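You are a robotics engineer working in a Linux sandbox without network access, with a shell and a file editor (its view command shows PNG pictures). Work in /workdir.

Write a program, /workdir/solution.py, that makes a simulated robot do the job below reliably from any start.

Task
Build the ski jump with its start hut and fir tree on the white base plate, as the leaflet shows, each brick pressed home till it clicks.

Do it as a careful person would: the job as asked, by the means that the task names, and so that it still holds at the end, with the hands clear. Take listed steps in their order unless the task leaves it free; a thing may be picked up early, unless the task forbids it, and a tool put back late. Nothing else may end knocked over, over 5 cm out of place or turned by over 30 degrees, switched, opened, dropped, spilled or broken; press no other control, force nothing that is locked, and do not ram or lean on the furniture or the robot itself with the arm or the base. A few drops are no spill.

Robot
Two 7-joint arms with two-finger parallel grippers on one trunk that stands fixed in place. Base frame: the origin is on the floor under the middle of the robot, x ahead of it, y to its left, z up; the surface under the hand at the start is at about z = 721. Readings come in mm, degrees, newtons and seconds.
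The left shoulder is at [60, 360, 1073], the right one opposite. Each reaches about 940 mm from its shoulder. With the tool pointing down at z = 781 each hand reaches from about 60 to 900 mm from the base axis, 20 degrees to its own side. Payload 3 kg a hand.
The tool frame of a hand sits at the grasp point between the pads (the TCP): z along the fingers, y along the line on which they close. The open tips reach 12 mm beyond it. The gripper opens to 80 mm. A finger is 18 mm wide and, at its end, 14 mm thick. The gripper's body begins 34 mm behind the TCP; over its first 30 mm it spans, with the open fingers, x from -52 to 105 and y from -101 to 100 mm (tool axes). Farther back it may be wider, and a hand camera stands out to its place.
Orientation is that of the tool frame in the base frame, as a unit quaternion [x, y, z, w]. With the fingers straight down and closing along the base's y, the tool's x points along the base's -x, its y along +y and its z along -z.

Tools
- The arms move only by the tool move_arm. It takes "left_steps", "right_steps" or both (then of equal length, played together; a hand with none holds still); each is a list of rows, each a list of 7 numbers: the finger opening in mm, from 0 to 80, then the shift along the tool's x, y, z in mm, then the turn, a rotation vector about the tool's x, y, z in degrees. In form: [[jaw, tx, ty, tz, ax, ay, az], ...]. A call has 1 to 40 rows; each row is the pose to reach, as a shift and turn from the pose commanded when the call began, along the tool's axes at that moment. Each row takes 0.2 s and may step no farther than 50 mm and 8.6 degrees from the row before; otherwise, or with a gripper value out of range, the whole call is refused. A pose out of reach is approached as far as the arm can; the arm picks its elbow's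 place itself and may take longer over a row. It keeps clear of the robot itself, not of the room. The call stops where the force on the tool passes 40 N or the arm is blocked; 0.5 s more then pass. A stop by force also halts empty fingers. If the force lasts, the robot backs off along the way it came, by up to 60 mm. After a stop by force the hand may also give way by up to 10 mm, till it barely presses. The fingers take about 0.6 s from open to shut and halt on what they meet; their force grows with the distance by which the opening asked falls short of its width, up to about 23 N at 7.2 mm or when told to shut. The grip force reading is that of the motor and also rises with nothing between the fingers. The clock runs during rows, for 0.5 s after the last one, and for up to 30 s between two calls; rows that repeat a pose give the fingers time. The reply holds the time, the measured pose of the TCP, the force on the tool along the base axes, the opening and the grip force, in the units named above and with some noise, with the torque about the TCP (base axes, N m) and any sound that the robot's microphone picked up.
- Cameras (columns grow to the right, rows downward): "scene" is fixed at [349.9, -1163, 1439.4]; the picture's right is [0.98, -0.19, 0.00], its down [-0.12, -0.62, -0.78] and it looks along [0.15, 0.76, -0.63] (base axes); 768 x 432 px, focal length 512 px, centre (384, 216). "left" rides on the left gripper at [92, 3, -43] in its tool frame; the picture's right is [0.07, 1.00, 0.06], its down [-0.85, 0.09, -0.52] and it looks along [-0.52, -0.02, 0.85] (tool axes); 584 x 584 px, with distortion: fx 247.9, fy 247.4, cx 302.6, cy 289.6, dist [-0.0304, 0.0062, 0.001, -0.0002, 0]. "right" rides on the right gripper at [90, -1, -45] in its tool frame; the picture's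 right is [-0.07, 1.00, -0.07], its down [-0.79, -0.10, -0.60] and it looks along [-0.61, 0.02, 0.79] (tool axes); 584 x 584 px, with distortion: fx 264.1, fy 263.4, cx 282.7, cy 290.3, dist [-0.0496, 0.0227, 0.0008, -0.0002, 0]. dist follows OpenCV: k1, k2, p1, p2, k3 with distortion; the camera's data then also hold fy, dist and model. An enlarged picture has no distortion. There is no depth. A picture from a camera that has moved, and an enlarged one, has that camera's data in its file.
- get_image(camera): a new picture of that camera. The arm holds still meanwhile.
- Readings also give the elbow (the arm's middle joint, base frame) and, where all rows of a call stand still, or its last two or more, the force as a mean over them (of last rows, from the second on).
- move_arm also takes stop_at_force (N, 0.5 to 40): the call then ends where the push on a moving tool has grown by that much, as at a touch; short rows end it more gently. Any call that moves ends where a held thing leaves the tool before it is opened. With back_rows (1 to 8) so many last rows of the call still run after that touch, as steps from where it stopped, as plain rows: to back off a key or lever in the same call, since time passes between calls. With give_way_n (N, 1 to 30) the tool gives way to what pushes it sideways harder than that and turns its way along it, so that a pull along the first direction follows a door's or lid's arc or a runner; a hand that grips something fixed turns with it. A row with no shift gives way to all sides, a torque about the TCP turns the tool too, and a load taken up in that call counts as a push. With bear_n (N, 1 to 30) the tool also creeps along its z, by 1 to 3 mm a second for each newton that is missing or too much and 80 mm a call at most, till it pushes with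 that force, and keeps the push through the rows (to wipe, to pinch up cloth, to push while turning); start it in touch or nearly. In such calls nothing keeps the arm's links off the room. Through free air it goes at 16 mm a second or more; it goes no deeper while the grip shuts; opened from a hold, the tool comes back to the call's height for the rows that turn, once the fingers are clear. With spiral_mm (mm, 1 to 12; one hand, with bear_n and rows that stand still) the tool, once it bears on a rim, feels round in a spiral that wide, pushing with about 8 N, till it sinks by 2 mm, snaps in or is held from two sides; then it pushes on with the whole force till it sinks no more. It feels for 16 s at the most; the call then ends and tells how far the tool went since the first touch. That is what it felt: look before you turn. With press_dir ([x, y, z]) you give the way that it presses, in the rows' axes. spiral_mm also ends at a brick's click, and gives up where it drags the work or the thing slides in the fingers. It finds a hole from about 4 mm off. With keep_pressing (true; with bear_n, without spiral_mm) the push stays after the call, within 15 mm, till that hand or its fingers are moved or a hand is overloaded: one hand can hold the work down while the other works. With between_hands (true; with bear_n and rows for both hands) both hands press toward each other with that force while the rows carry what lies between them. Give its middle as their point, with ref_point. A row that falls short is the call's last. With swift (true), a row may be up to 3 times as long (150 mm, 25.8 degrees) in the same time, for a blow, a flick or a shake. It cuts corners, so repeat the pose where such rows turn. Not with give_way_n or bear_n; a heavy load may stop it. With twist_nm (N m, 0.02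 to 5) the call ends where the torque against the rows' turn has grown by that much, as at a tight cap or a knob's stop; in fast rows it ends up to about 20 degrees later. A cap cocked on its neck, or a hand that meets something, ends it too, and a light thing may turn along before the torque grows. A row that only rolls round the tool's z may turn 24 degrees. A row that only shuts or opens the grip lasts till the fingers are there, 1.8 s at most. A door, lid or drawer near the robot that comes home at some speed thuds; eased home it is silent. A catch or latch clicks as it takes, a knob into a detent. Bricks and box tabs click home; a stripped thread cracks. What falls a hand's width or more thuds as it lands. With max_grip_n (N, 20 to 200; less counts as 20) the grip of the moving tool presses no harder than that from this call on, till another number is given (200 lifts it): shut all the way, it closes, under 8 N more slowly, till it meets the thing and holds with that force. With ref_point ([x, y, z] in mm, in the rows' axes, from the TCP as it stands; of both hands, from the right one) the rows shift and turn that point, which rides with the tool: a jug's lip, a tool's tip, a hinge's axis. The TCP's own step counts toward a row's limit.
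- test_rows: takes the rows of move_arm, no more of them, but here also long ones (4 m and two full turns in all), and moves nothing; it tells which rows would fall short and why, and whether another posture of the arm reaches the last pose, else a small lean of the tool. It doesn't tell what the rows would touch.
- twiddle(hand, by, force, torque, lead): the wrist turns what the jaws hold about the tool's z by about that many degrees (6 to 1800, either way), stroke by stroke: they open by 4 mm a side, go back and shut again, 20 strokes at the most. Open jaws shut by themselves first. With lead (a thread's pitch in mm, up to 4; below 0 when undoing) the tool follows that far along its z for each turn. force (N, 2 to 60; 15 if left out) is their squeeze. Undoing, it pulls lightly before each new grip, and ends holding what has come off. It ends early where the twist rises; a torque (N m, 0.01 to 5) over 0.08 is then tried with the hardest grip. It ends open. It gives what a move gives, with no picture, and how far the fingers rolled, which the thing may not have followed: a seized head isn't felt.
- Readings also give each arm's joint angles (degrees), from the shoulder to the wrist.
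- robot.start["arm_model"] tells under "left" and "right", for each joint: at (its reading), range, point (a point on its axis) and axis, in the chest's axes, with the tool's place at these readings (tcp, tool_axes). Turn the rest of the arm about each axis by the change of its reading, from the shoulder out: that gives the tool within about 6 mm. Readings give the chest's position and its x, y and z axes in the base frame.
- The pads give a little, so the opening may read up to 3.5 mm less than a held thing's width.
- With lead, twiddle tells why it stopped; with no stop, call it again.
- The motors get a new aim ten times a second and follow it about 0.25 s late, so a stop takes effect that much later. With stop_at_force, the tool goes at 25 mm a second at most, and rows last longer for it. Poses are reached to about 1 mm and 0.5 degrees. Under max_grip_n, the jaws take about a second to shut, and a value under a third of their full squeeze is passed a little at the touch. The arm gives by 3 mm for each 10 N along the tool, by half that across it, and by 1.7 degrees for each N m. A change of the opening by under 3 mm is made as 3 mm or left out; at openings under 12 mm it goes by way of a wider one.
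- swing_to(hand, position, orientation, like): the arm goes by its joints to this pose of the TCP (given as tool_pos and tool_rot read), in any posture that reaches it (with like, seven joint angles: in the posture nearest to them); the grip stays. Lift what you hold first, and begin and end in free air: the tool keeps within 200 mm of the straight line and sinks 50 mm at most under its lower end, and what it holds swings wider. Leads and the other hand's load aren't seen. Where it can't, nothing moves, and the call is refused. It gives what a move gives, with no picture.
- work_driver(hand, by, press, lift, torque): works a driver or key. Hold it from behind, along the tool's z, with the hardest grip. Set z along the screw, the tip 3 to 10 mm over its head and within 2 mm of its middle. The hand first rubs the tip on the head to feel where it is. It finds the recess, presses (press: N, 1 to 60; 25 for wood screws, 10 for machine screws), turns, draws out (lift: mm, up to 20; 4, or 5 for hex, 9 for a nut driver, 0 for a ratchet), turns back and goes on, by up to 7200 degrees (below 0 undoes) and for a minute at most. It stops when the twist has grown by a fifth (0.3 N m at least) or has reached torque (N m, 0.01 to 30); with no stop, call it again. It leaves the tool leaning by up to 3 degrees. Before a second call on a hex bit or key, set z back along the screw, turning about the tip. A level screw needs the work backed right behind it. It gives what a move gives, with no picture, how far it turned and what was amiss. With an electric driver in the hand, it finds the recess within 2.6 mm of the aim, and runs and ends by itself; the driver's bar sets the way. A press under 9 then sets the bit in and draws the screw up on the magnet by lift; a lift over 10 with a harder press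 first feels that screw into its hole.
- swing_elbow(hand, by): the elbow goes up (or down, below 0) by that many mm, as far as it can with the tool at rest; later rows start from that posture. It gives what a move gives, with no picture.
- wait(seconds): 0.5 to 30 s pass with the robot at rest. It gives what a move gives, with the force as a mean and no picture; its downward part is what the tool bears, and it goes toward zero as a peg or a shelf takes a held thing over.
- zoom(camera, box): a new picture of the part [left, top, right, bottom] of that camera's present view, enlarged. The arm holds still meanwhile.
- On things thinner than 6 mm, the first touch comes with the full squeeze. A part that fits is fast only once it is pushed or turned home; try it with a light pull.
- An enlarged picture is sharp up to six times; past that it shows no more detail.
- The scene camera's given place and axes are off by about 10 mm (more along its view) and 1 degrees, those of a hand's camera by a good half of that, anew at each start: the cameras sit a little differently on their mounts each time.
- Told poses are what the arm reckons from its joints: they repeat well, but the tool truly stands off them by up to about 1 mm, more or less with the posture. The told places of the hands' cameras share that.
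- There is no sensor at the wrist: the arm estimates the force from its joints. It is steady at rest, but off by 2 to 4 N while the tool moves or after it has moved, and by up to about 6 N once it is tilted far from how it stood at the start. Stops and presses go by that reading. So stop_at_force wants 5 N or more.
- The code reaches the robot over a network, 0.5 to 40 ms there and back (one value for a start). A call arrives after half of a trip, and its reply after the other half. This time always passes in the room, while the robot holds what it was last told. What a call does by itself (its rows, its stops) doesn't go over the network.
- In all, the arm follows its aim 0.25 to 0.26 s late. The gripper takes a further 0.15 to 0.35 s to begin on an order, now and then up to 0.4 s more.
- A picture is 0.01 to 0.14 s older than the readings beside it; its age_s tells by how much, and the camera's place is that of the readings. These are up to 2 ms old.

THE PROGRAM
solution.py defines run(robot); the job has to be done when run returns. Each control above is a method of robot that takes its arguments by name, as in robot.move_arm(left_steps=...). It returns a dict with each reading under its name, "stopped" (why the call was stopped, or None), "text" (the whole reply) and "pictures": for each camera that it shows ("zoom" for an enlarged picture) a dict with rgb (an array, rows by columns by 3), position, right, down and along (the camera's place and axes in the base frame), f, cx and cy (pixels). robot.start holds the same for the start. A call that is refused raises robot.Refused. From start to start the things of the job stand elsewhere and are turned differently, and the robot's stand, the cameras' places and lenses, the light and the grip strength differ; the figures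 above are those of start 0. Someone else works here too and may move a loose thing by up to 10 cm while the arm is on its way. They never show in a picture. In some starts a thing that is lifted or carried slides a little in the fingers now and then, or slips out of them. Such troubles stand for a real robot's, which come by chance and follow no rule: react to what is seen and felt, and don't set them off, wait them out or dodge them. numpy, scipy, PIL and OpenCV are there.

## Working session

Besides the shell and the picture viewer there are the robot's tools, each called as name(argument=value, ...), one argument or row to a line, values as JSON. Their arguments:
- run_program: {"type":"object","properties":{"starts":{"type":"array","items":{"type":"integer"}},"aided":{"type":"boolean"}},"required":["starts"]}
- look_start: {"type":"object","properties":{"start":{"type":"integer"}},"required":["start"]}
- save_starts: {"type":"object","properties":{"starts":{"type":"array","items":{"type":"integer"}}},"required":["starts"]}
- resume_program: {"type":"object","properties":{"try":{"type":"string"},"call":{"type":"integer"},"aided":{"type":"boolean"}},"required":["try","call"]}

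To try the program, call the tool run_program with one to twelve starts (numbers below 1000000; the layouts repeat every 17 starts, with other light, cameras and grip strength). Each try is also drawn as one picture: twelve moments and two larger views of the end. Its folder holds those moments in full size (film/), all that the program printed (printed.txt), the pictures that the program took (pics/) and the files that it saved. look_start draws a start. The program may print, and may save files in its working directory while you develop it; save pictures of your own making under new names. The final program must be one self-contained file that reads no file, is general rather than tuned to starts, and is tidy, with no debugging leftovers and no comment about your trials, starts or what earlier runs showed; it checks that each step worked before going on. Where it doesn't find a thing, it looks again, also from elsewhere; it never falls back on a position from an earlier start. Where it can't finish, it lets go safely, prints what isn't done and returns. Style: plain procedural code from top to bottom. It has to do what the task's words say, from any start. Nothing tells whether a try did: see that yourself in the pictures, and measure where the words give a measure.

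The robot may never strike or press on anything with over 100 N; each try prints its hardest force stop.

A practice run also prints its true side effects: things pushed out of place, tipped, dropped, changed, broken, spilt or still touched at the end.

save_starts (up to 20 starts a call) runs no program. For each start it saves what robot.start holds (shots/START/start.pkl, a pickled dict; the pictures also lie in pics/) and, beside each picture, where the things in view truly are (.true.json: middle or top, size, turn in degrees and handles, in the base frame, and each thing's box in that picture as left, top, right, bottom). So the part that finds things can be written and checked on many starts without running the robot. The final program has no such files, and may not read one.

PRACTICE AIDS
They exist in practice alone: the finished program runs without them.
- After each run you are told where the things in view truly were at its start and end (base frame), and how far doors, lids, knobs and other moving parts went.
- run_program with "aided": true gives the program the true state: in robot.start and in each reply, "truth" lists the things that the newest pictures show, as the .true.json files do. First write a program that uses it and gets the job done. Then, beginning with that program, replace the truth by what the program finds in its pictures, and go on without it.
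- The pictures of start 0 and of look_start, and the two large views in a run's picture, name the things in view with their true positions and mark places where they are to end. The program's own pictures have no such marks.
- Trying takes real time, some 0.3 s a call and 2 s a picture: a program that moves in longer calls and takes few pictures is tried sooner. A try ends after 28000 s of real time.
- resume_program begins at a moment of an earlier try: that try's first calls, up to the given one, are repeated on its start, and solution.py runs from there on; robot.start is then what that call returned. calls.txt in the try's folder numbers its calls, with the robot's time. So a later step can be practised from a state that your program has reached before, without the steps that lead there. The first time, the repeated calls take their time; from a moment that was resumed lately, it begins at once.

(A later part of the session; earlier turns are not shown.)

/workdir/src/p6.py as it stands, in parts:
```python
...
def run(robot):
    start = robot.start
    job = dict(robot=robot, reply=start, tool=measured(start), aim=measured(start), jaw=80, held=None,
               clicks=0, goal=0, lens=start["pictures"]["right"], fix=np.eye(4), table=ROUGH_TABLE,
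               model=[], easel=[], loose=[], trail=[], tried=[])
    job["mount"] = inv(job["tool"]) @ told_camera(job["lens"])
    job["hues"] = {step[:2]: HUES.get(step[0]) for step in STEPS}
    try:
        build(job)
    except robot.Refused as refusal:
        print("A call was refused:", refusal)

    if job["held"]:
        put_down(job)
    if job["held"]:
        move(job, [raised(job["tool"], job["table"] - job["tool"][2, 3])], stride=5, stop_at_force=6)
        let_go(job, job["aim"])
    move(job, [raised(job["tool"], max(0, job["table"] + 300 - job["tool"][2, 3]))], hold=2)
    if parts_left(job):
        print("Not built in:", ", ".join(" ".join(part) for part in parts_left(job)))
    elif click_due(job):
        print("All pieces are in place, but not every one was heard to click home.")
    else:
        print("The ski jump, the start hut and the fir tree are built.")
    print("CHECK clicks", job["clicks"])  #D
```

run_program(
  starts=[120,121,122,123,124,125,126,127,128,129,130,132],
)

```text
start 120: the program ran to its end; ended at 741 s after 675 calls; force stops 0; side effects: none; picture: runs/039_start120/film.png
truly, at the start (base frame, mm): white base plate middle [625.0, -280.0, 730.0], turned 139.0 degrees; grey two-by-four brick middle [364.0, -89.0, 737.0], turned 115.0 degrees; grey two-by-two brick middle [453.0, -278.0, 737.0], turned 144.0 degrees; blue two-by-three sloped brick middle [797.0, -569.0, 737.0], turned -114.0 degrees; red two-by-four brick middle [389.0, -33.0, 737.0], turned -46.0 degrees; blue two-by-three sloped brick middle [673.0, -496.0, 737.0], turned 131.0 degrees; grey two-by-two brick middle [537.0, -36.0, 737.0], turned 152.0 degrees; blue two-by-three sloped brick middle [709.0, -574.0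, 737.0], turned -37.0 degrees; blue one-by-two building tile middle [475.0, -133.0, 728.0], turned -49.0 degrees; orange two-by-two sloped brick middle [847.0, -453.0, 737.0], turned 156.0 degrees; yellow three-by-four building plate middle [927.0, -470.0, 730.0], turned -45.0 degrees; red one-by-two window frame middle [657.0, -434.0, 746.0], turned -49.0 degrees; red one-by-two window frame middle [506.0, -85.0, 746.0], turned 138.0 degrees; black two-by-four building plate middle [304.0, -110.0, 730.0], turned -66.0 degrees; brown two-by-two brick middle [456.0, -22.0, 737.0], turned -26.0 degrees; red two-by-two sloped brick middle [525.0, -174.0, 737.0], turned 127.0 degrees
truly, at the end (base frame, mm): white base plate middle [628.0, -282.0, 730.0], turned 139.0 degrees; grey two-by-four brick middle [559.0, -264.0, 743.0], turned -41.0 degrees; grey two-by-two brick middle [595.0, -295.0, 743.0], turned 49.0 degrees; blue two-by-three sloped brick middle [626.0, -322.0, 743.0], turned -41.0 degrees; red two-by-four brick middle [559.0, -264.0, 762.0], turned 139.0 degrees; blue two-by-three sloped brick middle [601.0, -301.0, 762.0], turned -41.0 degrees; grey two-by-two brick middle [547.0, -254.0, 781.0], turned 139.0 degrees; blue two-by-three sloped brick middle [577.0, -280.0, 782.0], turned -41.0 degrees; blue one-by-two building tile middle [650.0, -342.0, 735.0], turned 49.0 degrees; orange two-by-two sloped brick middle [668.0, -358.0, 743.0], turned 139.0 degrees; yellow three-by-four building plate middle [553.0, -259.0, 794.0], turned -131.0 degrees; red one-by-two window frame middle [563.0, -235.0, 817.0], turned -41.0 degrees; red one-by-two window frame middle [531.0, -272.0, 817.0], turned 139.0 degrees; black two-by-four building plate middle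 [547.0, -253.0, 839.0], turned -131.0 degrees; brown two-by-two brick middle [686.0, -289.0, 743.0], turned -41.0 degrees; red two-by-two sloped brick middle [558.0, -241.0, 852.0], turned 49.0 degrees

start 121: the program ran to its end; ended at 684 s after 501 calls; force stops 0; side effects: none; picture: runs/039_start121/film.png
truly, at the start (base frame, mm): white base plate middle [615.0, -395.0, 726.0], turned 116.0 degrees; grey two-by-four brick middle [824.0, -725.0, 732.0], turned 92.0 degrees; grey two-by-two brick middle [555.0, -217.0, 732.0], turned 140.0 degrees; blue two-by-three sloped brick middle [429.0, -214.0, 732.0], turned -31.0 degrees; red two-by-four brick middle [325.0, -101.0, 732.0], turned -64.0 degrees; blue two-by-three sloped brick middle [485.0, -113.0, 732.0], turned 107.0 degrees; grey two-by-two brick middle [699.0, -666.0, 732.0], turned 119.0 degrees; blue two-by-three sloped brick middle [635.0, -710.0, 732.0], turned 126.0 degrees; blue one-by-two building tile middle [441.0, -131.0, 724.0], turned -40.0 degrees; orange two-by-two sloped brick middle [448.0, -389.0, 732.0], turned 141.0 degrees; yellow three-by-four building plate middle [732.0, -530.0, 726.0], turned -50.0 degrees; red one-by-two window frame middle [524.0, -519.0, 742.0], turned -40.0 degrees; red one-by-two window frame middle [397.0, -252.0, 742.0], turned 150.0 degrees; black two-by-four building plate middle [419.0, -43.0, 726.0], turned -55.0 degrees; brown two-by-two brick middle [492.0, -8.0, 732.0], turned -19.0 degrees; red two-by-two sloped brick middle [589.0, -634.0, 732.0], turned 127.0 degrees
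truly, at the end (base frame, mm): white base plate middle [615.0, -391.0, 726.0], turned 117.0 degrees; grey two-by-four brick middle [558.0, -348.0, 739.0], turned 117.0 degrees; grey two-by-two brick middle [551.0, -334.0, 777.0], turned 27.0 degrees; blue two-by-three sloped brick middle [569.0, -369.0, 777.0], turned -63.0 degrees; red two-by-four brick middle [558.0, -348.0, 758.0], turned 117.0 degrees; blue two-by-three sloped brick middle [583.0, -398.0, 758.0], turned -63.0 degrees; grey two-by-two brick middle [580.0, -391.0, 739.0], turned 117.0 degrees; blue two-by-three sloped brick middle [597.0, -427.0, 739.0], turned -63.0 degrees; blue one-by-two building tile middle [612.0, -455.0, 731.0], turned 27.0 degrees; orange two-by-two sloped brick middle [623.0, -477.0, 739.0], turned 117.0 degrees; yellow three-by-four building plate middle [555.0, -341.0, 790.0], turned -153.0 degrees; red one-by-two window frame middle [573.0, -323.0, 812.0], turned -64.0 degrees; red one-by-two window frame middle [530.0, -344.0, 813.0], turned 117.0 degrees; black two-by-four building plate middle [551.0, -333.0, 835.0], turned -154.0 degrees; brown two-by-two brick middle [665.0, -419.0, 739.0], turned -63.0 degrees; red two-by-two sloped brick middle [566.0, -326.0, 848.0], turned 27.0 degrees

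start 122: the program ran to its end; ended at 754 s after 566 calls; force stops 0; side effects: none; picture: runs/039_start122/film.png
truly, at the start (base frame, mm): white base plate middle [656.0, -310.0, 723.0], turned 138.0 degrees; grey two-by-four brick middle [448.0, 43.0, 730.0], turned 149.0 degrees; grey two-by-two brick middle [666.0, -492.0, 730.0], turned 178.0 degrees; blue two-by-three sloped brick middle [773.0, -396.0, 730.0], turned -134.0 degrees; red two-by-four brick middle [362.0, -36.0, 730.0], turned -44.0 degrees; blue two-by-three sloped brick middle [457.0, -112.0, 730.0], turned 143.0 degrees; grey two-by-two brick middle [898.0, -533.0, 730.0], turned 168.0 degrees; blue two-by-three sloped brick middle [714.0, -549.0, 730.0], turned -38.0 degrees; blue one-by-two building tile middle [367.0, -102.0, 721.0], turned -61.0 degrees; orange two-by-two sloped brick middle [404.0, -192.0, 730.0], turned 120.0 degrees; yellow three-by-four building plate middle [840.0, -341.0, 723.0], turned -41.0 degrees; red one-by-two window frame middle [723.0, -456.0, 739.0], turned -65.0 degrees; red one-by-two window frame middle [463.0, -24.0, 739.0], turned 113.0 degrees; black two-by-four building plate middle [302.0, -75.0, 723.0], turned -64.0 degrees; brown two-by-two brick middle [550.0, -192.0, 730.0], turned -72.0 degrees; red two-by-two sloped brick middle [570.0, -134.0, 730.0], turned 145.0 degrees
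truly, at the end (base frame, mm): white base plate middle [659.0, -312.0, 723.0], turned 139.0 degrees; grey two-by-four brick middle [590.0, -294.0, 736.0], turned -41.0 degrees; grey two-by-two brick middle [626.0, -326.0, 736.0], turned 49.0 degrees; blue two-by-three sloped brick middle [656.0, -352.0, 736.0], turned -41.0 degrees; red two-by-four brick middle [590.0, -294.0, 755.0], turned 139.0 degrees; blue two-by-three sloped brick middle [632.0, -331.0, 755.0], turned -41.0 degrees; grey two-by-two brick middle [578.0, -284.0, 775.0], turned 49.0 degrees; blue two-by-three sloped brick middle [608.0, -310.0, 775.0], turned -41.0 degrees; blue one-by-two building tile middle [680.0, -373.0, 728.0], turned 49.0 degrees; orange two-by-two sloped brick middle [698.0, -389.0, 736.0], turned 139.0 degrees; yellow three-by-four building plate middle [584.0, -289.0, 787.0], turned 49.0 degrees; red one-by-two window frame middle [562.0, -302.0, 810.0], turned -41.0 degrees; red one-by-two window frame middle [594.0, -265.0, 810.0], turned -41.0 degrees; black two-by-four building plate middle [578.0, -283.0, 832.0], turned -131.0 degrees; brown two-by-two brick middle [716.0, -320.0, 736.0], turned 139.0 degrees; red two-by-two sloped brick middle [589.0, -271.0, 845.0], turned 49.0 degrees

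start 123: the program ran to its end; ended at 701 s after 518 calls; force stops 0; side effects: none; picture: runs/039_start123/film.png
truly, at the start (base frame, mm): white base plate middle [667.0, -317.0, 727.0], turned 133.0 degrees; grey two-by-four brick middle [774.0, -736.0, 733.0], turned 126.0 degrees; grey two-by-two brick middle [512.0, -231.0, 733.0], turned 133.0 degrees; blue two-by-three sloped brick middle [681.0, -671.0, 733.0], turned -22.0 degrees; red two-by-four brick middle [637.0, -599.0, 733.0], turned 138.0 degrees; blue two-by-three sloped brick middle [556.0, -527.0, 733.0], turned 110.0 degrees; grey two-by-two brick middle [742.0, -618.0, 733.0], turned 149.0 degrees; blue two-by-three sloped brick middle [473.0, -6.0, 733.0], turned 117.0 degrees; blue one-by-two building tile middle [456.0, -208.0, 725.0], turned -87.0 degrees; orange two-by-two sloped brick middle [366.0, -43.0, 733.0], turned 130.0 degrees; yellow three-by-four building plate middle [300.0, -151.0, 727.0], turned -45.0 degrees; red one-by-two window frame middle [662.0, -565.0, 743.0], turned -47.0 degrees; red one-by-two window frame middle [455.0, -158.0, 743.0], turned 113.0 degrees; black two-by-four building plate middle [784.0, -450.0, 727.0], turned -75.0 degrees; brown two-by-two brick middle [503.0, -114.0, 733.0], turned -30.0 degrees; red two-by-two sloped brick middle [446.0, -324.0, 733.0], turned 123.0 degrees
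truly, at the end (base frame, mm): white base plate middle [668.0, -322.0, 727.0], turned 133.0 degrees; grey two-by-four brick middle [600.0, -298.0, 740.0], turned -47.0 degrees; grey two-by-two brick middle [589.0, -286.0, 778.0], turned 43.0 degrees; blue two-by-three sloped brick middle [617.0, -315.0, 778.0], turned -47.0 degrees; red two-by-four brick middle [600.0, -298.0, 759.0], turned 133.0 degrees; blue two-by-three sloped brick middle [661.0, -362.0, 740.0], turned -47.0 degrees; grey two-by-two brick middle [633.0, -333.0, 740.0], turned 43.0 degrees; blue two-by-three sloped brick middle [639.0, -338.0, 759.0], turned -47.0 degrees; blue one-by-two building tile middle [683.0, -385.0, 731.0], turned -137.0 degrees; orange two-by-two sloped brick middle [699.0, -403.0, 740.0], turned 133.0 degrees; yellow three-by-four building plate middle [595.0, -292.0, 791.0], turned -137.0 degrees; red one-by-two window frame middle [607.0, -269.0, 813.0], turned -47.0 degrees; red one-by-two window frame middle [572.0, -302.0, 813.0], turned 133.0 degrees; black two-by-four building plate middle [590.0, -286.0, 836.0], turned -137.0 degrees; brown two-by-two brick middle [724.0, -335.0, 740.0], turned -47.0 degrees; red two-by-two sloped brick middle [601.0, -275.0, 849.0], turned 43.0 degrees

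start 124: the program ran to its end; ended at 711 s after 536 calls; force stops 1, the hardest at 40 N; side effects: none; picture: runs/039_start124/film.png
truly, at the start (base frame, mm): white base plate middle [622.0, -431.0, 729.0], turned 121.0 degrees; grey two-by-four brick middle [750.0, -777.0, 736.0], turned -23.0 degrees; grey two-by-two brick middle [486.0, -231.0, 736.0], turned 116.0 degrees; blue two-by-three sloped brick middle [417.0, -62.0, 736.0], turned 102.0 degrees; red two-by-four brick middle [346.0, -141.0, 736.0], turned 138.0 degrees; blue two-by-three sloped brick middle [577.0, -613.0, 736.0], turned 114.0 degrees; grey two-by-two brick middle [538.0, -308.0, 736.0], turned 123.0 degrees; blue two-by-three sloped brick middle [393.0, -313.0, 736.0], turned 48.0 degrees; blue one-by-two building tile middle [343.0, -274.0, 727.0], turned -59.0 degrees; orange two-by-two sloped brick middle [711.0, -586.0, 736.0], turned 155.0 degrees; yellow three-by-four building plate middle [307.0, -192.0, 729.0], turned 129.0 degrees; red one-by-two window frame middle [535.0, -546.0, 745.0], turned -54.0 degrees; red one-by-two window frame middle [535.0, -83.0, 745.0], turned 105.0 degrees; black two-by-four building plate middle [737.0, -406.0, 729.0], turned 90.0 degrees; brown two-by-two brick middle [640.0, -595.0, 736.0], turned -50.0 degrees; red two-by-two sloped brick middle [638.0, -692.0, 736.0], turned 153.0 degrees
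truly, at the end (base frame, mm): white base plate middle [615.0, -437.0, 729.0], turned 119.0 degrees; grey two-by-four brick middle [556.0, -397.0, 742.0], turned 119.0 degrees; grey two-by-two brick middle [579.0, -439.0, 742.0], turned -61.0 degrees; blue two-by-three sloped brick middle [599.0, -474.0, 742.0], turned -61.0 degrees; red two-by-four brick middle [556.0, -397.0, 761.0], turned 119.0 degrees; blue two-by-three sloped brick middle [568.0, -418.0, 781.0], turned -61.0 degrees; grey two-by-two brick middle [548.0, -383.0, 781.0], turned 29.0 degrees; blue two-by-three sloped brick middle [583.0, -446.0, 761.0], turned -61.0 degrees; blue one-by-two building tile middle [614.0, -502.0, 734.0], turned 30.0 degrees; orange two-by-two sloped brick middle [626.0, -523.0, 742.0], turned 119.0 degrees; yellow three-by-four building plate middle [552.0, -390.0, 793.0], turned 29.0 degrees; red one-by-two window frame middle [569.0, -371.0, 816.0], turned -61.0 degrees; red one-by-two window frame middle [527.0, -395.0, 816.0], turned -61.0 degrees; black two-by-four building plate middle [549.0, -383.0, 838.0], turned 29.0 degrees; red two-by-two sloped brick middle [563.0, -375.0, 851.0], turned 29.0 degrees; red two-by-two sloped brick middle [535.0, -391.0, 851.0], turned -151.0 degrees

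start 125: the program ran to its end; ended at 672 s after 510 calls; force stops 0; side effects: none; picture: runs/039_start125/film.png
truly, at the start (base frame, mm): white base plate middle [563.0, -424.0, 729.0], turned 152.0 degrees; grey two-by-four brick middle [796.0, -765.0, 735.0], turned 153.0 degrees; grey two-by-two brick middle [561.0, -237.0, 735.0], turned 79.0 degrees; blue two-by-three sloped brick middle [399.0, -199.0, 735.0], turned 110.0 degrees; red two-by-four brick middle [501.0, -178.0, 735.0], turned -22.0 degrees; blue two-by-three sloped brick middle [687.0, -667.0, 735.0], turned 139.0 degrees; grey two-by-two brick middle [439.0, -280.0, 735.0], turned 114.0 degrees; blue two-by-three sloped brick middle [633.0, -622.0, 735.0], turned 176.0 degrees; blue one-by-two building tile middle [354.0, -213.0, 727.0], turned -65.0 degrees; orange two-by-two sloped brick middle [648.0, -715.0, 735.0], turned 125.0 degrees; yellow three-by-four building plate middle [803.0, -642.0, 729.0], turned 123.0 degrees; red one-by-two window frame middle [527.0, -579.0, 745.0], turned -61.0 degrees; red one-by-two window frame middle [450.0, -97.0, 745.0], turned 104.0 degrees; black two-by-four building plate middle [293.0, -181.0, 729.0], turned -49.0 degrees; brown two-by-two brick middle [361.0, -131.0, 735.0], turned -53.0 degrees; red two-by-two sloped brick middle [568.0, -634.0, 735.0], turned 136.0 degrees
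truly, at the end (base frame, mm): white base plate middle [556.0, -427.0, 729.0], turned 151.0 degrees; grey two-by-four brick middle [484.0, -423.0, 742.0], turned -29.0 degrees; grey two-by-two brick middle [470.0, -415.0, 780.0], turned 61.0 degrees; blue two-by-three sloped brick middle [505.0, -435.0, 780.0], turned -29.0 degrees; red two-by-four brick middle [484.0, -423.0, 761.0], turned -29.0 degrees; blue two-by-three sloped brick middle [533.0, -451.0, 761.0], turned -29.0 degrees; grey two-by-two brick middle [526.0, -447.0, 742.0], turned 61.0 degrees; blue two-by-three sloped brick middle [561.0, -466.0, 742.0], turned -29.0 degrees; blue one-by-two building tile middle [589.0, -482.0, 733.0], turned -119.0 degrees; orange two-by-two sloped brick middle [610.0, -494.0, 742.0], turned 151.0 degrees; yellow three-by-four building plate middle [477.0, -419.0, 793.0], turned 61.0 degrees; red one-by-two window frame middle [482.0, -394.0, 815.0], turned -29.0 degrees; red one-by-two window frame middle [459.0, -436.0, 816.0], turned -29.0 degrees; black two-by-four building plate middle [470.0, -415.0, 838.0], turned -119.0 degrees; brown two-by-two brick middle [613.0, -422.0, 742.0], turned -29.0 degrees; red two-by-two sloped brick middle [478.0, -401.0, 851.0], turned 61.0 degrees

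start 126: the program ran to its end; ended at 782 s after 593 calls; force stops 0; side effects: none; picture: runs/039_start126/film.png
truly, at the start (base frame, mm): white base plate middle [678.0, -286.0, 724.0], turned 116.0 degrees; grey two-by-four brick middle [477.0, -12.0, 730.0], turned -1.0 degrees; grey two-by-two brick middle [698.0, -611.0, 730.0], turned 160.0 degrees; blue two-by-three sloped brick middle [661.0, -557.0, 730.0], turned -164.0 degrees; red two-by-four brick middle [373.0, -111.0, 730.0], turned -41.0 degrees; blue two-by-three sloped brick middle [661.0, -468.0, 730.0], turned 149.0 degrees; grey two-by-two brick middle [824.0, -607.0, 730.0], turned 126.0 degrees; blue two-by-three sloped brick middle [520.0, -211.0, 730.0], turned -69.0 degrees; blue one-by-two building tile middle [406.0, -253.0, 722.0], turned -82.0 degrees; orange two-by-two sloped brick middle [457.0, -187.0, 730.0], turned 120.0 degrees; yellow three-by-four building plate middle [906.0, -447.0, 724.0], turned 7.0 degrees; red one-by-two window frame middle [568.0, -453.0, 740.0], turned -87.0 degrees; red one-by-two window frame middle [507.0, -154.0, 740.0], turned 155.0 degrees; black two-by-four building plate middle [319.0, -164.0, 724.0], turned -36.0 degrees; brown two-by-two brick middle [502.0, -364.0, 730.0], turned 0.0 degrees; red two-by-two sloped brick middle [463.0, -277.0, 730.0], turned 111.0 degrees
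truly, at the end (base frame, mm): white base plate middle [687.0, -284.0, 724.0], turned 116.0 degrees; grey two-by-four brick middle [630.0, -241.0, 736.0], turned 116.0 degrees; grey two-by-two brick middle [651.0, -284.0, 737.0], turned -154.0 degrees; blue two-by-three sloped brick middle [655.0, -291.0, 756.0], turned -64.0 degrees; red two-by-four brick middle [630.0, -241.0, 756.0], turned 116.0 degrees; blue two-by-three sloped brick middle [641.0, -262.0, 775.0], turned -64.0 degrees; grey two-by-two brick middle [623.0, -226.0, 775.0], turned -64.0 degrees; blue two-by-three sloped brick middle [669.0, -320.0, 737.0], turned -64.0 degrees; blue one-by-two building tile middle [683.0, -349.0, 728.0], turned -154.0 degrees; orange two-by-two sloped brick middle [694.0, -370.0, 737.0], turned 116.0 degrees; yellow three-by-four building plate middle [627.0, -234.0, 788.0], turned -154.0 degrees; red one-by-two window frame middle [645.0, -216.0, 810.0], turned -64.0 degrees; red one-by-two window frame middle [602.0, -237.0, 810.0], turned 116.0 degrees; black two-by-four building plate middle [623.0, -226.0, 833.0], turned -154.0 degrees; red two-by-two sloped brick middle [638.0, -219.0, 845.0], turned 26.0 degrees; red two-by-two sloped brick middle [609.0, -233.0, 846.0], turned -154.0 degrees

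start 127: the program ran to its end; ended at 838 s after 673 calls; force stops 0; side effects: none; picture: runs/039_start127/film.png
truly, at the start (base frame, mm): white base plate middle [709.0, -298.0, 733.0], turned 113.0 degrees; grey two-by-four brick middle [908.0, -593.0, 740.0], turned 116.0 degrees; grey two-by-two brick middle [694.0, -520.0, 740.0], turned 125.0 degrees; blue two-by-three sloped brick middle [527.0, -256.0, 740.0], turned 112.0 degrees; red two-by-four brick middle [478.0, -22.0, 740.0], turned -51.0 degrees; blue two-by-three sloped brick middle [776.0, -529.0, 740.0], turned -154.0 degrees; grey two-by-two brick middle [636.0, -162.0, 740.0], turned 123.0 degrees; blue two-by-three sloped brick middle [730.0, -591.0, 740.0], turned -34.0 degrees; blue one-by-two building tile middle [481.0, -125.0, 731.0], turned -45.0 degrees; orange two-by-two sloped brick middle [527.0, -93.0, 740.0], turned 166.0 degrees; yellow three-by-four building plate middle [926.0, -405.0, 733.0], turned -159.0 degrees; red one-by-two window frame middle [815.0, -477.0, 749.0], turned -46.0 degrees; red one-by-two window frame middle [571.0, -169.0, 749.0], turned 119.0 degrees; black two-by-four building plate middle [398.0, -57.0, 733.0], turned -58.0 degrees; brown two-by-two brick middle [891.0, -501.0, 740.0], turned -45.0 degrees; red two-by-two sloped brick middle [474.0, -300.0, 740.0], turned 126.0 degrees
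truly, at the end (base frame, mm): white base plate middle [712.0, -299.0, 733.0], turned 114.0 degrees; grey two-by-four brick middle [656.0, -254.0, 746.0], turned 114.0 degrees; grey two-by-two brick middle [676.0, -298.0, 746.0], turned 24.0 degrees; blue two-by-three sloped brick middle [666.0, -276.0, 785.0], turned -66.0 degrees; red two-by-four brick middle [656.0, -254.0, 766.0], turned -66.0 degrees; blue two-by-three sloped brick middle [679.0, -305.0, 766.0], turned -66.0 degrees; grey two-by-two brick middle [650.0, -239.0, 785.0], turned -66.0 degrees; blue two-by-three sloped brick middle [692.0, -334.0, 746.0], turned -66.0 degrees; blue one-by-two building tile middle [705.0, -363.0, 738.0], turned 24.0 degrees; orange two-by-two sloped brick middle [715.0, -385.0, 746.0], turned 114.0 degrees; yellow three-by-four building plate middle [653.0, -246.0, 798.0], turned 24.0 degrees; red one-by-two window frame middle [672.0, -229.0, 820.0], turned -66.0 degrees; red one-by-two window frame middle [628.0, -249.0, 820.0], turned 114.0 degrees; black two-by-four building plate middle [650.0, -239.0, 842.0], turned -156.0 degrees; brown two-by-two brick middle [760.0, -330.0, 746.0], turned -66.0 degrees; red two-by-two sloped brick middle [665.0, -232.0, 855.0], turned 24.0 degrees

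start 128: the program ran to its end; ended at 616 s after 467 calls; force stops 0; side effects: none; picture: runs/039_start128/film.png
truly, at the start (base frame, mm): white base plate middle [620.0, -327.0, 732.0], turned 173.0 degrees; grey two-by-four brick middle [356.0, -126.0, 738.0], turned 144.0 degrees; grey two-by-two brick middle [560.0, -122.0, 738.0], turned 131.0 degrees; blue two-by-three sloped brick middle [857.0, -664.0, 738.0], turned -46.0 degrees; red two-by-four brick middle [501.0, -5.0, 738.0], turned 121.0 degrees; blue two-by-three sloped brick middle [626.0, -555.0, 738.0], turned 145.0 degrees; grey two-by-two brick middle [814.0, -590.0, 738.0], turned 146.0 degrees; blue two-by-three sloped brick middle [716.0, -568.0, 738.0], turned 60.0 degrees; blue one-by-two building tile middle [388.0, -256.0, 730.0], turned -51.0 degrees; orange two-by-two sloped brick middle [456.0, -365.0, 738.0], turned 144.0 degrees; yellow three-by-four building plate middle [904.0, -541.0, 732.0], turned 40.0 degrees; red one-by-two window frame middle [758.0, -537.0, 748.0], turned -54.0 degrees; red one-by-two window frame middle [500.0, -135.0, 748.0], turned 127.0 degrees; black two-by-four building plate middle [273.0, -136.0, 732.0], turned -44.0 degrees; brown two-by-two brick middle [424.0, -132.0, 738.0], turned -74.0 degrees; red two-by-two sloped brick middle [493.0, -196.0, 738.0], turned 108.0 degrees
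truly, at the end (base frame, mm): white base plate middle [612.0, -331.0, 732.0], turned 173.0 degrees; grey two-by-four brick middle [544.0, -355.0, 745.0], turned -7.0 degrees; grey two-by-two brick middle [592.0, -360.0, 745.0], turned 83.0 degrees; blue two-by-three sloped brick middle [568.0, -357.0, 783.0], turned -7.0 degrees; red two-by-four brick middle [544.0, -354.0, 764.0], turned -7.0 degrees; blue two-by-three sloped brick middle [600.0, -361.0, 764.0], turned -7.0 degrees; grey two-by-two brick middle [528.0, -353.0, 783.0], turned 83.0 degrees; blue two-by-three sloped brick middle [631.0, -365.0, 745.0], turned -7.0 degrees; blue one-by-two building tile middle [663.0, -369.0, 736.0], turned 83.0 degrees; orange two-by-two sloped brick middle [687.0, -372.0, 745.0], turned 173.0 degrees; yellow three-by-four building plate middle [536.0, -353.0, 796.0], turned 83.0 degrees; red one-by-two window frame middle [531.0, -329.0, 818.0], turned -7.0 degrees; red one-by-two window frame middle [525.0, -376.0, 818.0], turned 173.0 degrees; black two-by-four building plate middle [528.0, -353.0, 841.0], turned -97.0 degrees; brown two-by-two brick middle [663.0, -305.0, 745.0], turned -7.0 degrees; red two-by-two sloped brick middle [530.0, -337.0, 853.0], turned 83.0 degrees

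start 129: the program ran to its end; ended at 754 s after 586 calls; force stops 0; side effects: none; picture: runs/039_start129/film.png
truly, at the start (base frame, mm): white base plate middle [677.0, -219.0, 723.0], turned 136.0 degrees; grey two-by-four brick middle [379.0, 11.0, 729.0], turned 158.0 degrees; grey two-by-two brick middle [461.0, -197.0, 729.0], turned 147.0 degrees; blue two-by-three sloped brick middle [446.0, 96.0, 729.0], turned -171.0 degrees; red two-by-four brick middle [399.0, -153.0, 729.0], turned 124.0 degrees; blue two-by-three sloped brick middle [903.0, -580.0, 729.0], turned 170.0 degrees; grey two-by-two brick middle [545.0, -142.0, 729.0], turned 137.0 degrees; blue two-by-three sloped brick middle [842.0, -528.0, 729.0], turned 158.0 degrees; blue one-by-two building tile middle [401.0, -82.0, 720.0], turned -15.0 degrees; orange two-by-two sloped brick middle [789.0, -463.0, 729.0], turned 171.0 degrees; yellow three-by-four building plate middle [836.0, -284.0, 723.0], turned -56.0 degrees; red one-by-two window frame middle [779.0, -371.0, 739.0], turned -73.0 degrees; red one-by-two window frame middle [532.0, -1.0, 739.0], turned 133.0 degrees; black two-by-four building plate middle [320.0, -69.0, 723.0], turned -30.0 degrees; brown two-by-two brick middle [845.0, -460.0, 729.0], turned -77.0 degrees; red two-by-two sloped brick middle [563.0, -70.0, 729.0], turned 122.0 degrees
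truly, at the end (base frame, mm): white base plate middle [681.0, -223.0, 723.0], turned 137.0 degrees; grey two-by-four brick middle [613.0, -203.0, 735.0], turned -43.0 degrees; grey two-by-two brick middle [601.0, -192.0, 774.0], turned -43.0 degrees; blue two-by-three sloped brick middle [677.0, -263.0, 735.0], turned -43.0 degrees; red two-by-four brick middle [613.0, -203.0, 755.0], turned -43.0 degrees; blue two-by-three sloped brick middle [630.0, -219.0, 774.0], turned -43.0 degrees; grey two-by-two brick middle [648.0, -235.0, 735.0], turned 47.0 degrees; blue two-by-three sloped brick middle [654.0, -241.0, 755.0], turned -43.0 degrees; blue one-by-two building tile middle [701.0, -284.0, 727.0], turned 47.0 degrees; orange two-by-two sloped brick middle [718.0, -301.0, 736.0], turned 137.0 degrees; yellow three-by-four building plate middle [607.0, -197.0, 787.0], turned -133.0 degrees; red one-by-two window frame middle [585.0, -209.0, 809.0], turned -43.0 degrees; red one-by-two window frame middle [617.0, -174.0, 809.0], turned 137.0 degrees; black two-by-four building plate middle [601.0, -192.0, 831.0], turned -133.0 degrees; brown two-by-two brick middle [738.0, -232.0, 735.0], turned -43.0 degrees; red two-by-two sloped brick middle [590.0, -203.0, 844.0], turned -133.0 degrees

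start 130: the program ran to its end; ended at 727 s after 533 calls; force stops 0; side effects: none; picture: runs/039_start130/film.png
truly, at the start (base frame, mm): white base plate middle [622.0, -359.0, 721.0], turned 152.0 degrees; grey two-by-four brick middle [709.0, -624.0, 728.0], turned -47.0 degrees; grey two-by-two brick middle [866.0, -692.0, 728.0], turned 130.0 degrees; blue two-by-three sloped brick middle [483.0, -258.0, 728.0], turned 0.0 degrees; red two-by-four brick middle [383.0, -58.0, 728.0], turned -47.0 degrees; blue two-by-three sloped brick middle [653.0, -530.0, 728.0], turned 126.0 degrees; grey two-by-two brick middle [434.0, -126.0, 728.0], turned 114.0 degrees; blue two-by-three sloped brick middle [776.0, -623.0, 728.0], turned -85.0 degrees; blue one-by-two building tile middle [433.0, -217.0, 719.0], turned -85.0 degrees; orange two-by-two sloped brick middle [572.0, -116.0, 728.0], turned 127.0 degrees; yellow three-by-four building plate middle [814.0, -490.0, 721.0], turned -73.0 degrees; red one-by-two window frame middle [693.0, -505.0, 737.0], turned -62.0 degrees; red one-by-two window frame middle [514.0, -105.0, 737.0], turned 146.0 degrees; black two-by-four building plate middle [339.0, -125.0, 721.0], turned -76.0 degrees; brown two-by-two brick middle [591.0, -192.0, 728.0], turned -27.0 degrees; red two-by-two sloped brick middle [437.0, -19.0, 728.0], turned 167.0 degrees
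truly, at the end (base frame, mm): white base plate middle [627.0, -358.0, 721.0], turned 151.0 degrees; grey two-by-four brick middle [555.0, -355.0, 734.0], turned 151.0 degrees; blue two-by-three sloped brick middle [605.0, -382.0, 754.0], turned -29.0 degrees; red two-by-four brick middle [555.0, -355.0, 753.0], turned 151.0 degrees; blue two-by-three sloped brick middle [576.0, -367.0, 773.0], turned -29.0 degrees; grey two-by-two brick middle [598.0, -378.0, 734.0], turned -29.0 degrees; blue two-by-three sloped brick middle [633.0, -398.0, 734.0], turned -29.0 degrees; blue one-by-two building tile middle [661.0, -413.0, 726.0], turned 61.0 degrees; orange two-by-two sloped brick middle [682.0, -425.0, 734.0], turned 151.0 degrees; yellow three-by-four building plate middle [548.0, -351.0, 785.0], turned -119.0 degrees; red one-by-two window frame middle [553.0, -326.0, 808.0], turned -29.0 degrees; red one-by-two window frame middle [530.0, -368.0, 808.0], turned 151.0 degrees; black two-by-four building plate middle [542.0, -347.0, 830.0], turned -119.0 degrees; brown two-by-two brick middle [684.0, -353.0, 734.0], turned -29.0 degrees; red two-by-two sloped brick middle [549.0, -333.0, 843.0], turned 61.0 degrees; red two-by-two sloped brick middle [534.0, -361.0, 843.0], turned -119.0 degrees

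start 132: the program ran to its end; ended at 718 s after 563 calls; force stops 0; side effects: none; picture: runs/039_start132/film.png
truly, at the start (base frame, mm): white base plate middle [609.0, -373.0, 720.0], turned 117.0 degrees; grey two-by-four brick middle [522.0, -64.0, 726.0], turned -51.0 degrees; grey two-by-two brick middle [446.0, -162.0, 726.0], turned 118.0 degrees; blue two-by-three sloped brick middle [325.0, -111.0, 726.0], turned -87.0 degrees; red two-by-four brick middle [447.0, -256.0, 726.0], turned -72.0 degrees; blue two-by-three sloped brick middle [553.0, -606.0, 726.0], turned 97.0 degrees; grey two-by-two brick middle [482.0, -347.0, 726.0], turned 138.0 degrees; blue two-by-three sloped brick middle [544.0, -210.0, 726.0], turned 110.0 degrees; blue one-by-two building tile middle [391.0, -371.0, 718.0], turned -90.0 degrees; orange two-by-two sloped brick middle [770.0, -533.0, 726.0], turned 113.0 degrees; yellow three-by-four building plate middle [718.0, -577.0, 720.0], turned -53.0 degrees; red one-by-two window frame middle [553.0, -533.0, 736.0], turned -86.0 degrees; red one-by-two window frame middle [402.0, -261.0, 736.0], turned 113.0 degrees; black two-by-four building plate middle [282.0, -178.0, 720.0], turned -63.0 degrees; brown two-by-two brick middle [854.0, -735.0, 726.0], turned -75.0 degrees; red two-by-two sloped brick middle [660.0, -627.0, 726.0], turned 124.0 degrees
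truly, at the end (base frame, mm): white base plate middle [611.0, -367.0, 720.0], turned 117.0 degrees; grey two-by-four brick middle [554.0, -325.0, 733.0], turned 117.0 degrees; grey two-by-two brick middle [547.0, -310.0, 771.0], turned -63.0 degrees; blue two-by-three sloped brick middle [594.0, -403.0, 733.0], turned -63.0 degrees; red two-by-four brick middle [554.0, -325.0, 752.0], turned -63.0 degrees; blue two-by-three sloped brick middle [579.0, -375.0, 752.0], turned -63.0 degrees; grey two-by-two brick middle [576.0, -367.0, 733.0], turned 27.0 degrees; blue two-by-three sloped brick middle [565.0, -346.0, 771.0], turned -63.0 degrees; blue one-by-two building tile middle [608.0, -432.0, 724.0], turned 27.0 degrees; orange two-by-two sloped brick middle [619.0, -453.0, 733.0], turned 117.0 degrees; yellow three-by-four building plate middle [550.0, -317.0, 784.0], turned -153.0 degrees; red one-by-two window frame middle [568.0, -299.0, 806.0], turned -63.0 degrees; red one-by-two window frame middle [525.0, -321.0, 806.0], turned 117.0 degrees; black two-by-four building plate middle [547.0, -310.0, 829.0], turned -153.0 degrees; brown two-by-two brick middle [662.0, -396.0, 733.0], turned 27.0 degrees; red two-by-two sloped brick middle [561.0, -303.0, 842.0], turned 27.0 degrees
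```

```bash
cd /workdir && dev/ev 039 | cut -c1-420 | sed 's/The ski jump, the start hut and the fir tree are built./BUILT/'
```

```text
== 039_start120
-1  missing [] 19 62.2
8 3x4 plate 297 put 1.0|put 1.0|STOP 364.8 touch r13|gone 3x4 plate [927.15 -469.95]|srch|new 3x4 plate [890 -525 132] 0.86 40 0.55 []|put 1.0
18 round brick 712 BUILT|CHECK clicks 19
== 039_start121
-1  missing [] 19 64.8
8 3x4 plate 364 dabs 3
18 round brick 653 BUILT|CHECK clicks 19
== 039_start122
-1  missing [] 19 60.6
6 tile 275 put 1.0|put 1.0|put 1.0
18 round brick 725 BUILT|CHECK clicks 19
== 039_start123
-1  missing [] 19 70.9
12 2x2 brick 472 gone 2x2 brick [503.35 -114.13]|srch|new 2x2 brick [547 -167 60] 0.93 20 0.65 []
18 round brick 675 BUILT|CHECK clicks 19
== 039_start124
-1  missing [] 19 64.0
8 3x4 plate 353 dabs 3
14 2x2 slope 523 gone 2x2 slope [637.93 -690.99]|srch|new 2x2 slope [653 -626 156] 0.9 5 0.99 []
17 2x2 brick 658 STOP 679.8 limit r1
18 round brick 682 BUILT|CHECK clicks 19
== 039_start125
-1  missing [] 19 67.1
0 2x4 brick 67 gone 2x4 brick [795.02 -765.34]|srch|new 2x4 brick [833 -718 154] 0.79 -170 0.12 []|put 1.0
6 tile 267 dabs 3
12 2x2 brick 478 dabs 3
18 round brick 644 BUILT|CHECK clicks 19
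== 039_start126
-1  missing [] 19 73.5
2 2x4 brick 144 dabs 3
16 4x4 plate 655 dabs 3
18 round brick 720 gone round brick [897.87 -572.44]|new round brick [901 -570 29] 0.76 127 0.66 []|put 1.0|gone round brick [773.27 -559.24]|new round brick [775 -558 30] 0.71 121 0.79 []|BUILT|CHECK clicks 19
== 039_start127
-1  missing [] 19 88.0
0 2x4 brick 88 put 1.0|put 1.0|put 1.0|put 1.0
5 2x3 slope 319 gone 2x3 slope [776.2 -528.76]|srch|new 2x3 slope [742 -487 -155] 0.91 -135 0.84 []
18 round brick 809 BUILT|CHECK clicks 19
== 039_start128
-1  missing [] 19 68.2
18 round brick 587 BUILT|CHECK clicks 19
== 039_start129
-1  missing [] 19 54.0
4 2x2 brick 167 gone 2x2 brick [461.43 -197.02]|srch|new 2x2 brick [515 -269 58] 0.86 -138 0.05 []
12 2x2 brick 477 dabs 3
13 2x4 plate 505 LOST 518.8 ('2x4 plate', array([365.2, -88.2, 793])) True 0.|STOP 518.8 slip r3|srch|new 2x4 plate [335 -75 139] 0.82 30 0.03 []
16 4x4 plate 602 put 1.0|CHECK click due|seated 3
18 round brick 700 CHECK final round 17|BUILT|CHECK clicks 19
== 039_start130
-1  missing [] 19 68.0
13 2x4 plate 519 gone 2x4 plate [338.97 -124.98]|srch|new 2x4 plate [368 -195 106] 0.9 20 0.05 []
18 round brick 699 BUILT|CHECK clicks 19
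== 039_start132
-1  missing [] 19 62.5
12 2x2 brick 449 put 1.0|put 1.0|gone 2x2 brick [727.06 -538.37]|new 2x2 brick [728 -535 1] 0.61 20 0.47 []
16 4x4 plate 582 CHECK click due|seated 3
18 round brick 668 CHECK final round 18|BUILT|CHECK clicks 19
```

```bash
cd /workdir && cat > dev/lg <<'EOF'
#!/bin/bash
awk -v a=$2 -v b=${3:-$2} '/^STEP/{n++} n>a&&n<=b+1' /workdir/runs/$1/printed.txt | grep -v '^ *at \|^ *$' | sed 's/  */ /g' | cut -c1-120 | awk '/press /{p=$0; next} {if(p) print p; p=""; print}'
EOF
chmod +x dev/lg; dev/lg 039_start129 16 18 | grep -v "model" | tail -62; dev/lg 039_start132 16 18 | grep -v "model\|seen\|down\|shut\|in hand"
```

```text
 heard pop, pop 
 shut 63.0 34.9 [ 0.7 0.8 -2.7]
 put down [ 818.73 -319.87 717.41 0. 0. 30. ] up 1.0 [-0.45 0. -0.89]
 in hand [ 0.02 0.22 -0.09 0.15 -0.03 0.18] 0.92 1
 unload [ 1.2 1.9 -1.5]
 take 4x4 plate [ 818.73 -319.87 717.41 0. 0. 30. ] twist 72 cost 1.71 jaw 78 up [ 0. 0. -1.]
 seen [ 0.18 0.05 -0.36 0. 0. -0.28] 0.86 261 65
 down [ 0.3 0.01 0.45 0.12 0.2 -0.27] [-0.5 1.5 -2.4]
 shut 62.6 34.8 [-0.3 1.5 -2.5]
 in hand [ 0.03 -0.12 0.1 -0.08 0.25 0. ] 0.83 1
 slack 16.1 side 0 twist 82 [7.3, 47.4, 3.8, 91.8, -4.2, 41.1, -124.0]
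 steer [-0.28 0.32 5.23 0.15 -0.01 -0.16] [-0.1 2.6 -2.2]
 dab [ 0.72 -0.08 3.23 0.07 -0.23 -0.16] [0.6 2.6 2.5] aim [ 0.14 -0.16]
 press -1.5 [ 1.72 0.02 2.93 0.07 -0.23 -0.16] [-1.8 -0.3 8.8]
 unload [ 0. 2.4 -1.6]
 seated [ 0.04 -0. 2.62 -0.01 -0.21 0.01] 0.82
 PRESS ('green', '4x4 plate') [48. 32. 48.2] False 3 644.6
 press -3.0 [ 0.04 -0.31 2.73 0.06 -0.15 0.03] [-1.9 -0.5 10.2]
 heard click 
 press -13.8 [ 0.24 -0.41 0.23 0.09 -0.4 -0.12] [-2.5 -0.6 23.6]
 seated [-0.04 -0. -0.08 0.09 -0.08 0.03] 0.81
 PRESS ('green', '4x4 plate') [48. 32. 48.2] False 2 659.8
 press -13.8 [ 0.86 0.49 -0. 0.06 -0.15 -0.06] [-4.9 -0.4 25. ]
 seated [-0.05 0. -0.08 0.08 -0.05 0.05] 0.8
CHECK click due
STEP ('green', '2x2 brick', 9, 6, 4, 0) 674.3
 take 2x2 brick [450.01 -9.48 717.41 0. 0. 55.03] twist 58 cost 1.11 jaw 46 up [ 0. 0. -1.]
 seen [ 0.81 -0.44 -0.29 0. 0. 0.08] 0.78 80 26
 down [-0.04 -0.18 0.21 0.03 0.11 0.14] [ 0.4 2.1 -2.6]
 shut 30.8 34.6 [ 0.5 2.2 -2.5]
 in hand [-0.03 -0.06 -2.38 0.13 -0.44 0.08] 0.83 7
 slack 6.3 side 0 twist 81 [7.0, 45.7, 4.2, 92.6, -4.8, 41.7, -123.7]
 steer [-0.5 -0.22 5.05 0.04 -0.22 0.32] [ 0.1 2.8 -2.3]
 dab [-0.1 -0.12 3.15 0.03 -0.22 -0.15] [-1.9 2.6 2.5] aim [0.25 0.11]
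 press -2.8 [ 0.2 0.08 1.55 -0.01 -0.33 -0.15] [-1.2 -1.3 7.5]
 heard click 
 press -4.6 [ 0.4 -0.02 0.05 -0.01 -0.33 -0.15] [-1.5 -1.1 8. ]
 unload [ 0.2 3.1 -2.1]
 seated [ 0.75 0.09 0.49 0.07 0.36 -0.04] 0.81
STEP ('green', 'round brick', 9, 6, 7, 0) 700.1
 take round brick [ 809.17 -415.1 717.41 0. 0. 76.5 ] twist 36 cost 1.11 jaw 46 up [ 0. 0. -1.]
 seen [ 0.17 0.27 -0.27 0. 0. 0.29] 0.75 56 13
 down [-0.4 0.35 -0.07 0.11 0.23 0.19] [ 1.4 1.6 -2. ]
 shut 30.4 35.7 [ 1.6 1.4 -2.1]
 in hand [-0.27 -0.23 -0.08 -0.08 0.18 0.2 ] 0.79 1
 slack 8.5 side 0 twist 81 [6.8, 43.7, 4.6, 92.8, -4.6, 43.7, -123.3]
 steer [-0.29 0.48 5.63 0.17 0.13 -0.11] [ 0.9 2.4 -0.4]
 dab [ 0.11 0.48 2.83 0.17 0.13 -0.11] [-1.5 2. 4.3] aim [ 0.14 -0.24]
 press -2.8 [-0.09 0.58 0.43 0.27 0.09 0.04] [-2.8 0.9 5.5]
 heard click 
 press -4.6 [-0.19 0.58 0.03 0.23 -0.02 0.04] [-1.7 0.2 6.7]
 unload [ 0.4 2.2 -1.3]
 seated [ 0.32 -0.05 0.13 -0. -0.16 0.04] 0.77
CHECK final round 17
 PRESS ('green', 'round brick') [48. 32. 86.6] False 2 723.9
 press -13.8 [-0.01 0.78 0.2 0.09 -0.4 -0.22] [-3.4 -1.1 23.6]
 PRESS ('red', '2x2 slope') [-80. -40. 150.6] False 2 737.2
 press -6.6 [-0.41 0.72 0.19 0.24 -0.27 0.15] [-3.7 -0.3 14.3]
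 heard click, click 
 press -8.4 [-0.71 1.12 -0.01 0.29 -0.37 0.15] [-5.4 -0.5 18.5]
The ski jump, the start hut and the fir tree are built.
CHECK clicks 19
STEP ('green', '4x4 plate', 9, 6, 3, 0) 582.1
 swung [4.6, 8.3, -4.9, 104.6, 0.7, 67.3, -45.4]
 take 4x4 plate [ 791.18 -641.06 715.14 0. 0. 42.68] twist 19 cost 2.7 jaw 78 up [ 0. 0. -1.]
 heard pop 
 slack 16.6 side -90 twist -15 [6.2, 36.5, -9.0, 114.1, 11.0, 29.9, -37.9]
 steer [ 0.85 0.52 5.41 0.15 -0.21 0.32] [1.2 0. 1.7]
 dab [ 0.45 0.02 2.81 0.15 -0.21 -0.16] [-1.6 0.6 7.3] aim [-0.43 -0.26]
 press 0.0 [ 0.55 0.02 2.71 0.15 -0.21 -0.16] [-3.4 0.7 7. ]
 unload [0.6 0.5 2.7]
 seated [-0.19 0.57 2.29 0.78 0.03 -0.04] 0.69
 PRESS ('green', '4x4 plate') [48. 32. 48.2] False 2 609.9
 press -3.0 [ 1.27 0.27 1.13 -0. -0.47 0.12] [ 0. -1.4 9.2]
 heard click 
 press -13.8 [ 1.17 0.17 0.13 0.16 -0.67 0.12] [-3.4 0.9 27.3]
 seated [-0.11 0.66 -0.65 0.57 -0.09 -0.14] 0.7
 PRESS ('green', '4x4 plate') [48. 32. 48.2] False 1 625.5
 press -13.8 [ 1.54 0.09 0.25 0.05 -0.7 0.18] [-3.9 1. 25.6]
 seated [-0.14 0.73 -0.7 0.6 -0.17 -0.17] 0.69
CHECK click due
STEP ('green', '2x2 brick', 9, 6, 4, 0) 641.0
 take 2x2 brick [ 601.71 -677.92 715.14 0. 0. 16.3 ] twist 92 cost 1.2 jaw 46 up [ 0. 0. -1.]
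 slack 3.6 side 0 twist 75 [-12.0, 34.6, 8.4, 114.8, -9.2, 31.0, -114.3]
 steer [ 0.75 0.46 5.49 -0. -0.12 -0.17] [0.4 0.6 1.3]
 dab [ 1.25 0.26 4.09 -0.26 -0.1 -0.01] [-1.3 0.7 6.6] aim [-0.38 -0.23]
 dab [-0.65 -0.34 2.89 -0.04 0.03 -0.01] [-1.3 2.1 5.1] aim [-1. -0.36]
 press -6.3 [ 0.18 -0.5 0.05 0.41 0.03 0.01] [-3.6 0.4 11.3]
 heard click 
 press -8.1 [ 0.18 -0.5 -0.05 0.19 -0.1 0.01] [-2.5 0.1 14.5]
 unload [0.4 2.3 0.7]
 seated [ 0.92 0.07 0.7 0.5 0.22 -0.35] 0.72
STEP ('green', 'round brick', 9, 6, 7, 0) 668.3
 take round brick [ 682.48 -710.83 715.14 0. 0. 43.06] twist 27 cost 1.13 jaw 46 up [ 0. 0. -1.]
 slack 23.3 side 0 twist 75 [-11.9, 32.0, 8.4, 115.7, -7.8, 32.5, -114.9]
 steer [ 1.16 0.43 5.05 0.11 -0.19 0.12] [-0.9 0.8 1.1]
 dab [ 0.06 -0.17 2.95 0.11 -0.19 0.12] [-1.1 1.3 6. ] aim [-0.58 -0.21]
 press -2.8 [ 0.46 -0.27 0.75 0.15 -0.35 0.12] [-0.1 -0.1 8.7]
 heard click 
 press -4.6 [ 0.96 -0.07 -0.35 0.05 -0.29 0.12] [-2.2 1.5 9.2]
 unload [0.6 1. 1.7]
 seated [ 0.35 -0.09 -0.03 0.14 -0.23 -0.21] 0.73
CHECK final round 18
 PRESS ('green', 'round brick') [48. 32. 86.6] False 1 692.3
 press -13.8 [ 1.56 0.28 0.58 0.15 -0.63 0.07] [-2.9 0.2 28.9]
 PRESS ('red', '2x2 slope') [-80. -40. 150.6] False 1 705.9
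 press 0.6 [ 0.6 0.09 0.63 0.23 -0.28 -0.01] [1.8 1.1 2.1]
 heard click 
 press -1.2 [ 1.7 -0.01 0.43 0.23 -0.28 -0.01] [0.8 0.8 6.8]
The ski jump, the start hut and the fir tree are built.
CHECK clicks 19
```

```bash
cd /workdir && grep -B9 -A4 "heard pop" runs/039_start132/printed.txt runs/039_start129/printed.txt -h | cut -c1-150; dev/ck 039 | while read l; do echo "$l" | tr ' ' '\n' | awk 'NR==1{n=$0} /pop|,/{s=s" "$0} END{if(s) print n, s}' | cut -c1-260; done
```

```text
   model [-1.46  1.34 -0.32 -0.57 -0.18  0.71] 0.66 521 1740
   seated [-0.38 -0.22 -0.19 -1.02  0.03  0.71] 0.66
STEP ('green', '4x4 plate', 9, 6, 3, 0) 582.1
     at [ 660. -360. 1093.] off [ 0.4  0.3 -0.3 -0.   0.1 -0.1] tw 0 [-58.  18.  65. 104. -17.  69. -33.]
   swung [4.6, 8.3, -4.9, 104.6, 0.7, 67.3, -45.4]
  take 4x4 plate [ 791.18 -641.06  715.14    0.      0.     42.68] twist 19 cost 2.7 jaw 78 up [ 0.  0. -1.]
     at [ 792. -641.  783.] off [ 1.1  0.3  0.1  0.3 -0.1  0.2] tw 19 [-18.  68.  -6.  52.   7.  60. -67.]
   seen [ 0.92  0.54 -0.39  0.    0.   -0.12] 0.77 191 61
   down [-1.19 -0.63  0.16 -0.24 -0.34 -0.36] [-2.3  0.1  1.8]
   heard pop 
   shut 62.9 20.8 [-1.7  0.3  1.8]
     at [ 662. -394.  781.] off [ 0.9 -0.  -0.1  0.2 -0.3  0.2] tw -15 [  6.  36.  -9. 114.  11.  30. -38.]
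   model [ 0.22  0.16  1.05  0.12 -0.04  0.02] 0.6 222 1126
   in hand [-0.64  0.41 -0.37 -0.29 -0.32  0.15] 0.74 1
--
    press -4.6 [-0.03  0.14 -0.19  0.14 -0.38 -0.19] [-0.7 -1.5 10.3]
   unload [ 0.1  1.1 -0.4]
   model [ 1.53  0.44 -0.66 -0.42  0.06  0.55] 0.7 546 1786
   seated [-0.04  0.22 -0.02 -1.68 -0.67  0.84] 0.75
STEP ('green', '4x4 plate', 9, 6, 3, 0) 602.0
  take 4x4 plate [ 927.98 -377.65  717.41    0.      0.     29.  ] twist -14 cost 3.7 jaw 69 up [-0.45  0.   -0.89]
     at [ 905. -390.  788.] off [-0.3 -0.1 -0.3 -0.3 -0.1  0.1] tw -14 [ -2.  71.  -3.  54.  29.  35. -53.]
   seen [ 0.9   0.23 -0.16  0.    0.    0.04] 0.76 184 14
   down [ 0.27 -0.08  0.38  0.24  0.07 -0.21] [ 0.6  0.8 -2.8]
   heard pop, pop 
   shut 63.0 34.9 [ 0.7  0.8 -2.7]
     at [ 796. -333.  785.] off [-0.3  0.1 -0.1  0.1 -0.  -0.2] tw -17 [  0.  50.   4.  95.  40.  15. -64.]
  put down [ 818.73 -319.87  717.41    0.      0.     30.  ] up 1.0 [-0.45  0.   -0.89]
   in hand [ 0.02  0.22 -0.09  0.15 -0.03  0.18] 0.92 1
039_start121  12:-0.5,popmodel,1.0(-0.7
039_start122  16:3.3,0.1(-0.2
039_start125  9:-0.1,popmodel,1.3(0.1
039_start129  16:pop,shut,0.2(-0.1 18:0.0,-0.0(0.1
039_start130  9:0.1,model(0.3
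039_start132  16:popshut,0.1(-0.7 18:-0.3,0.4(-0.0
```

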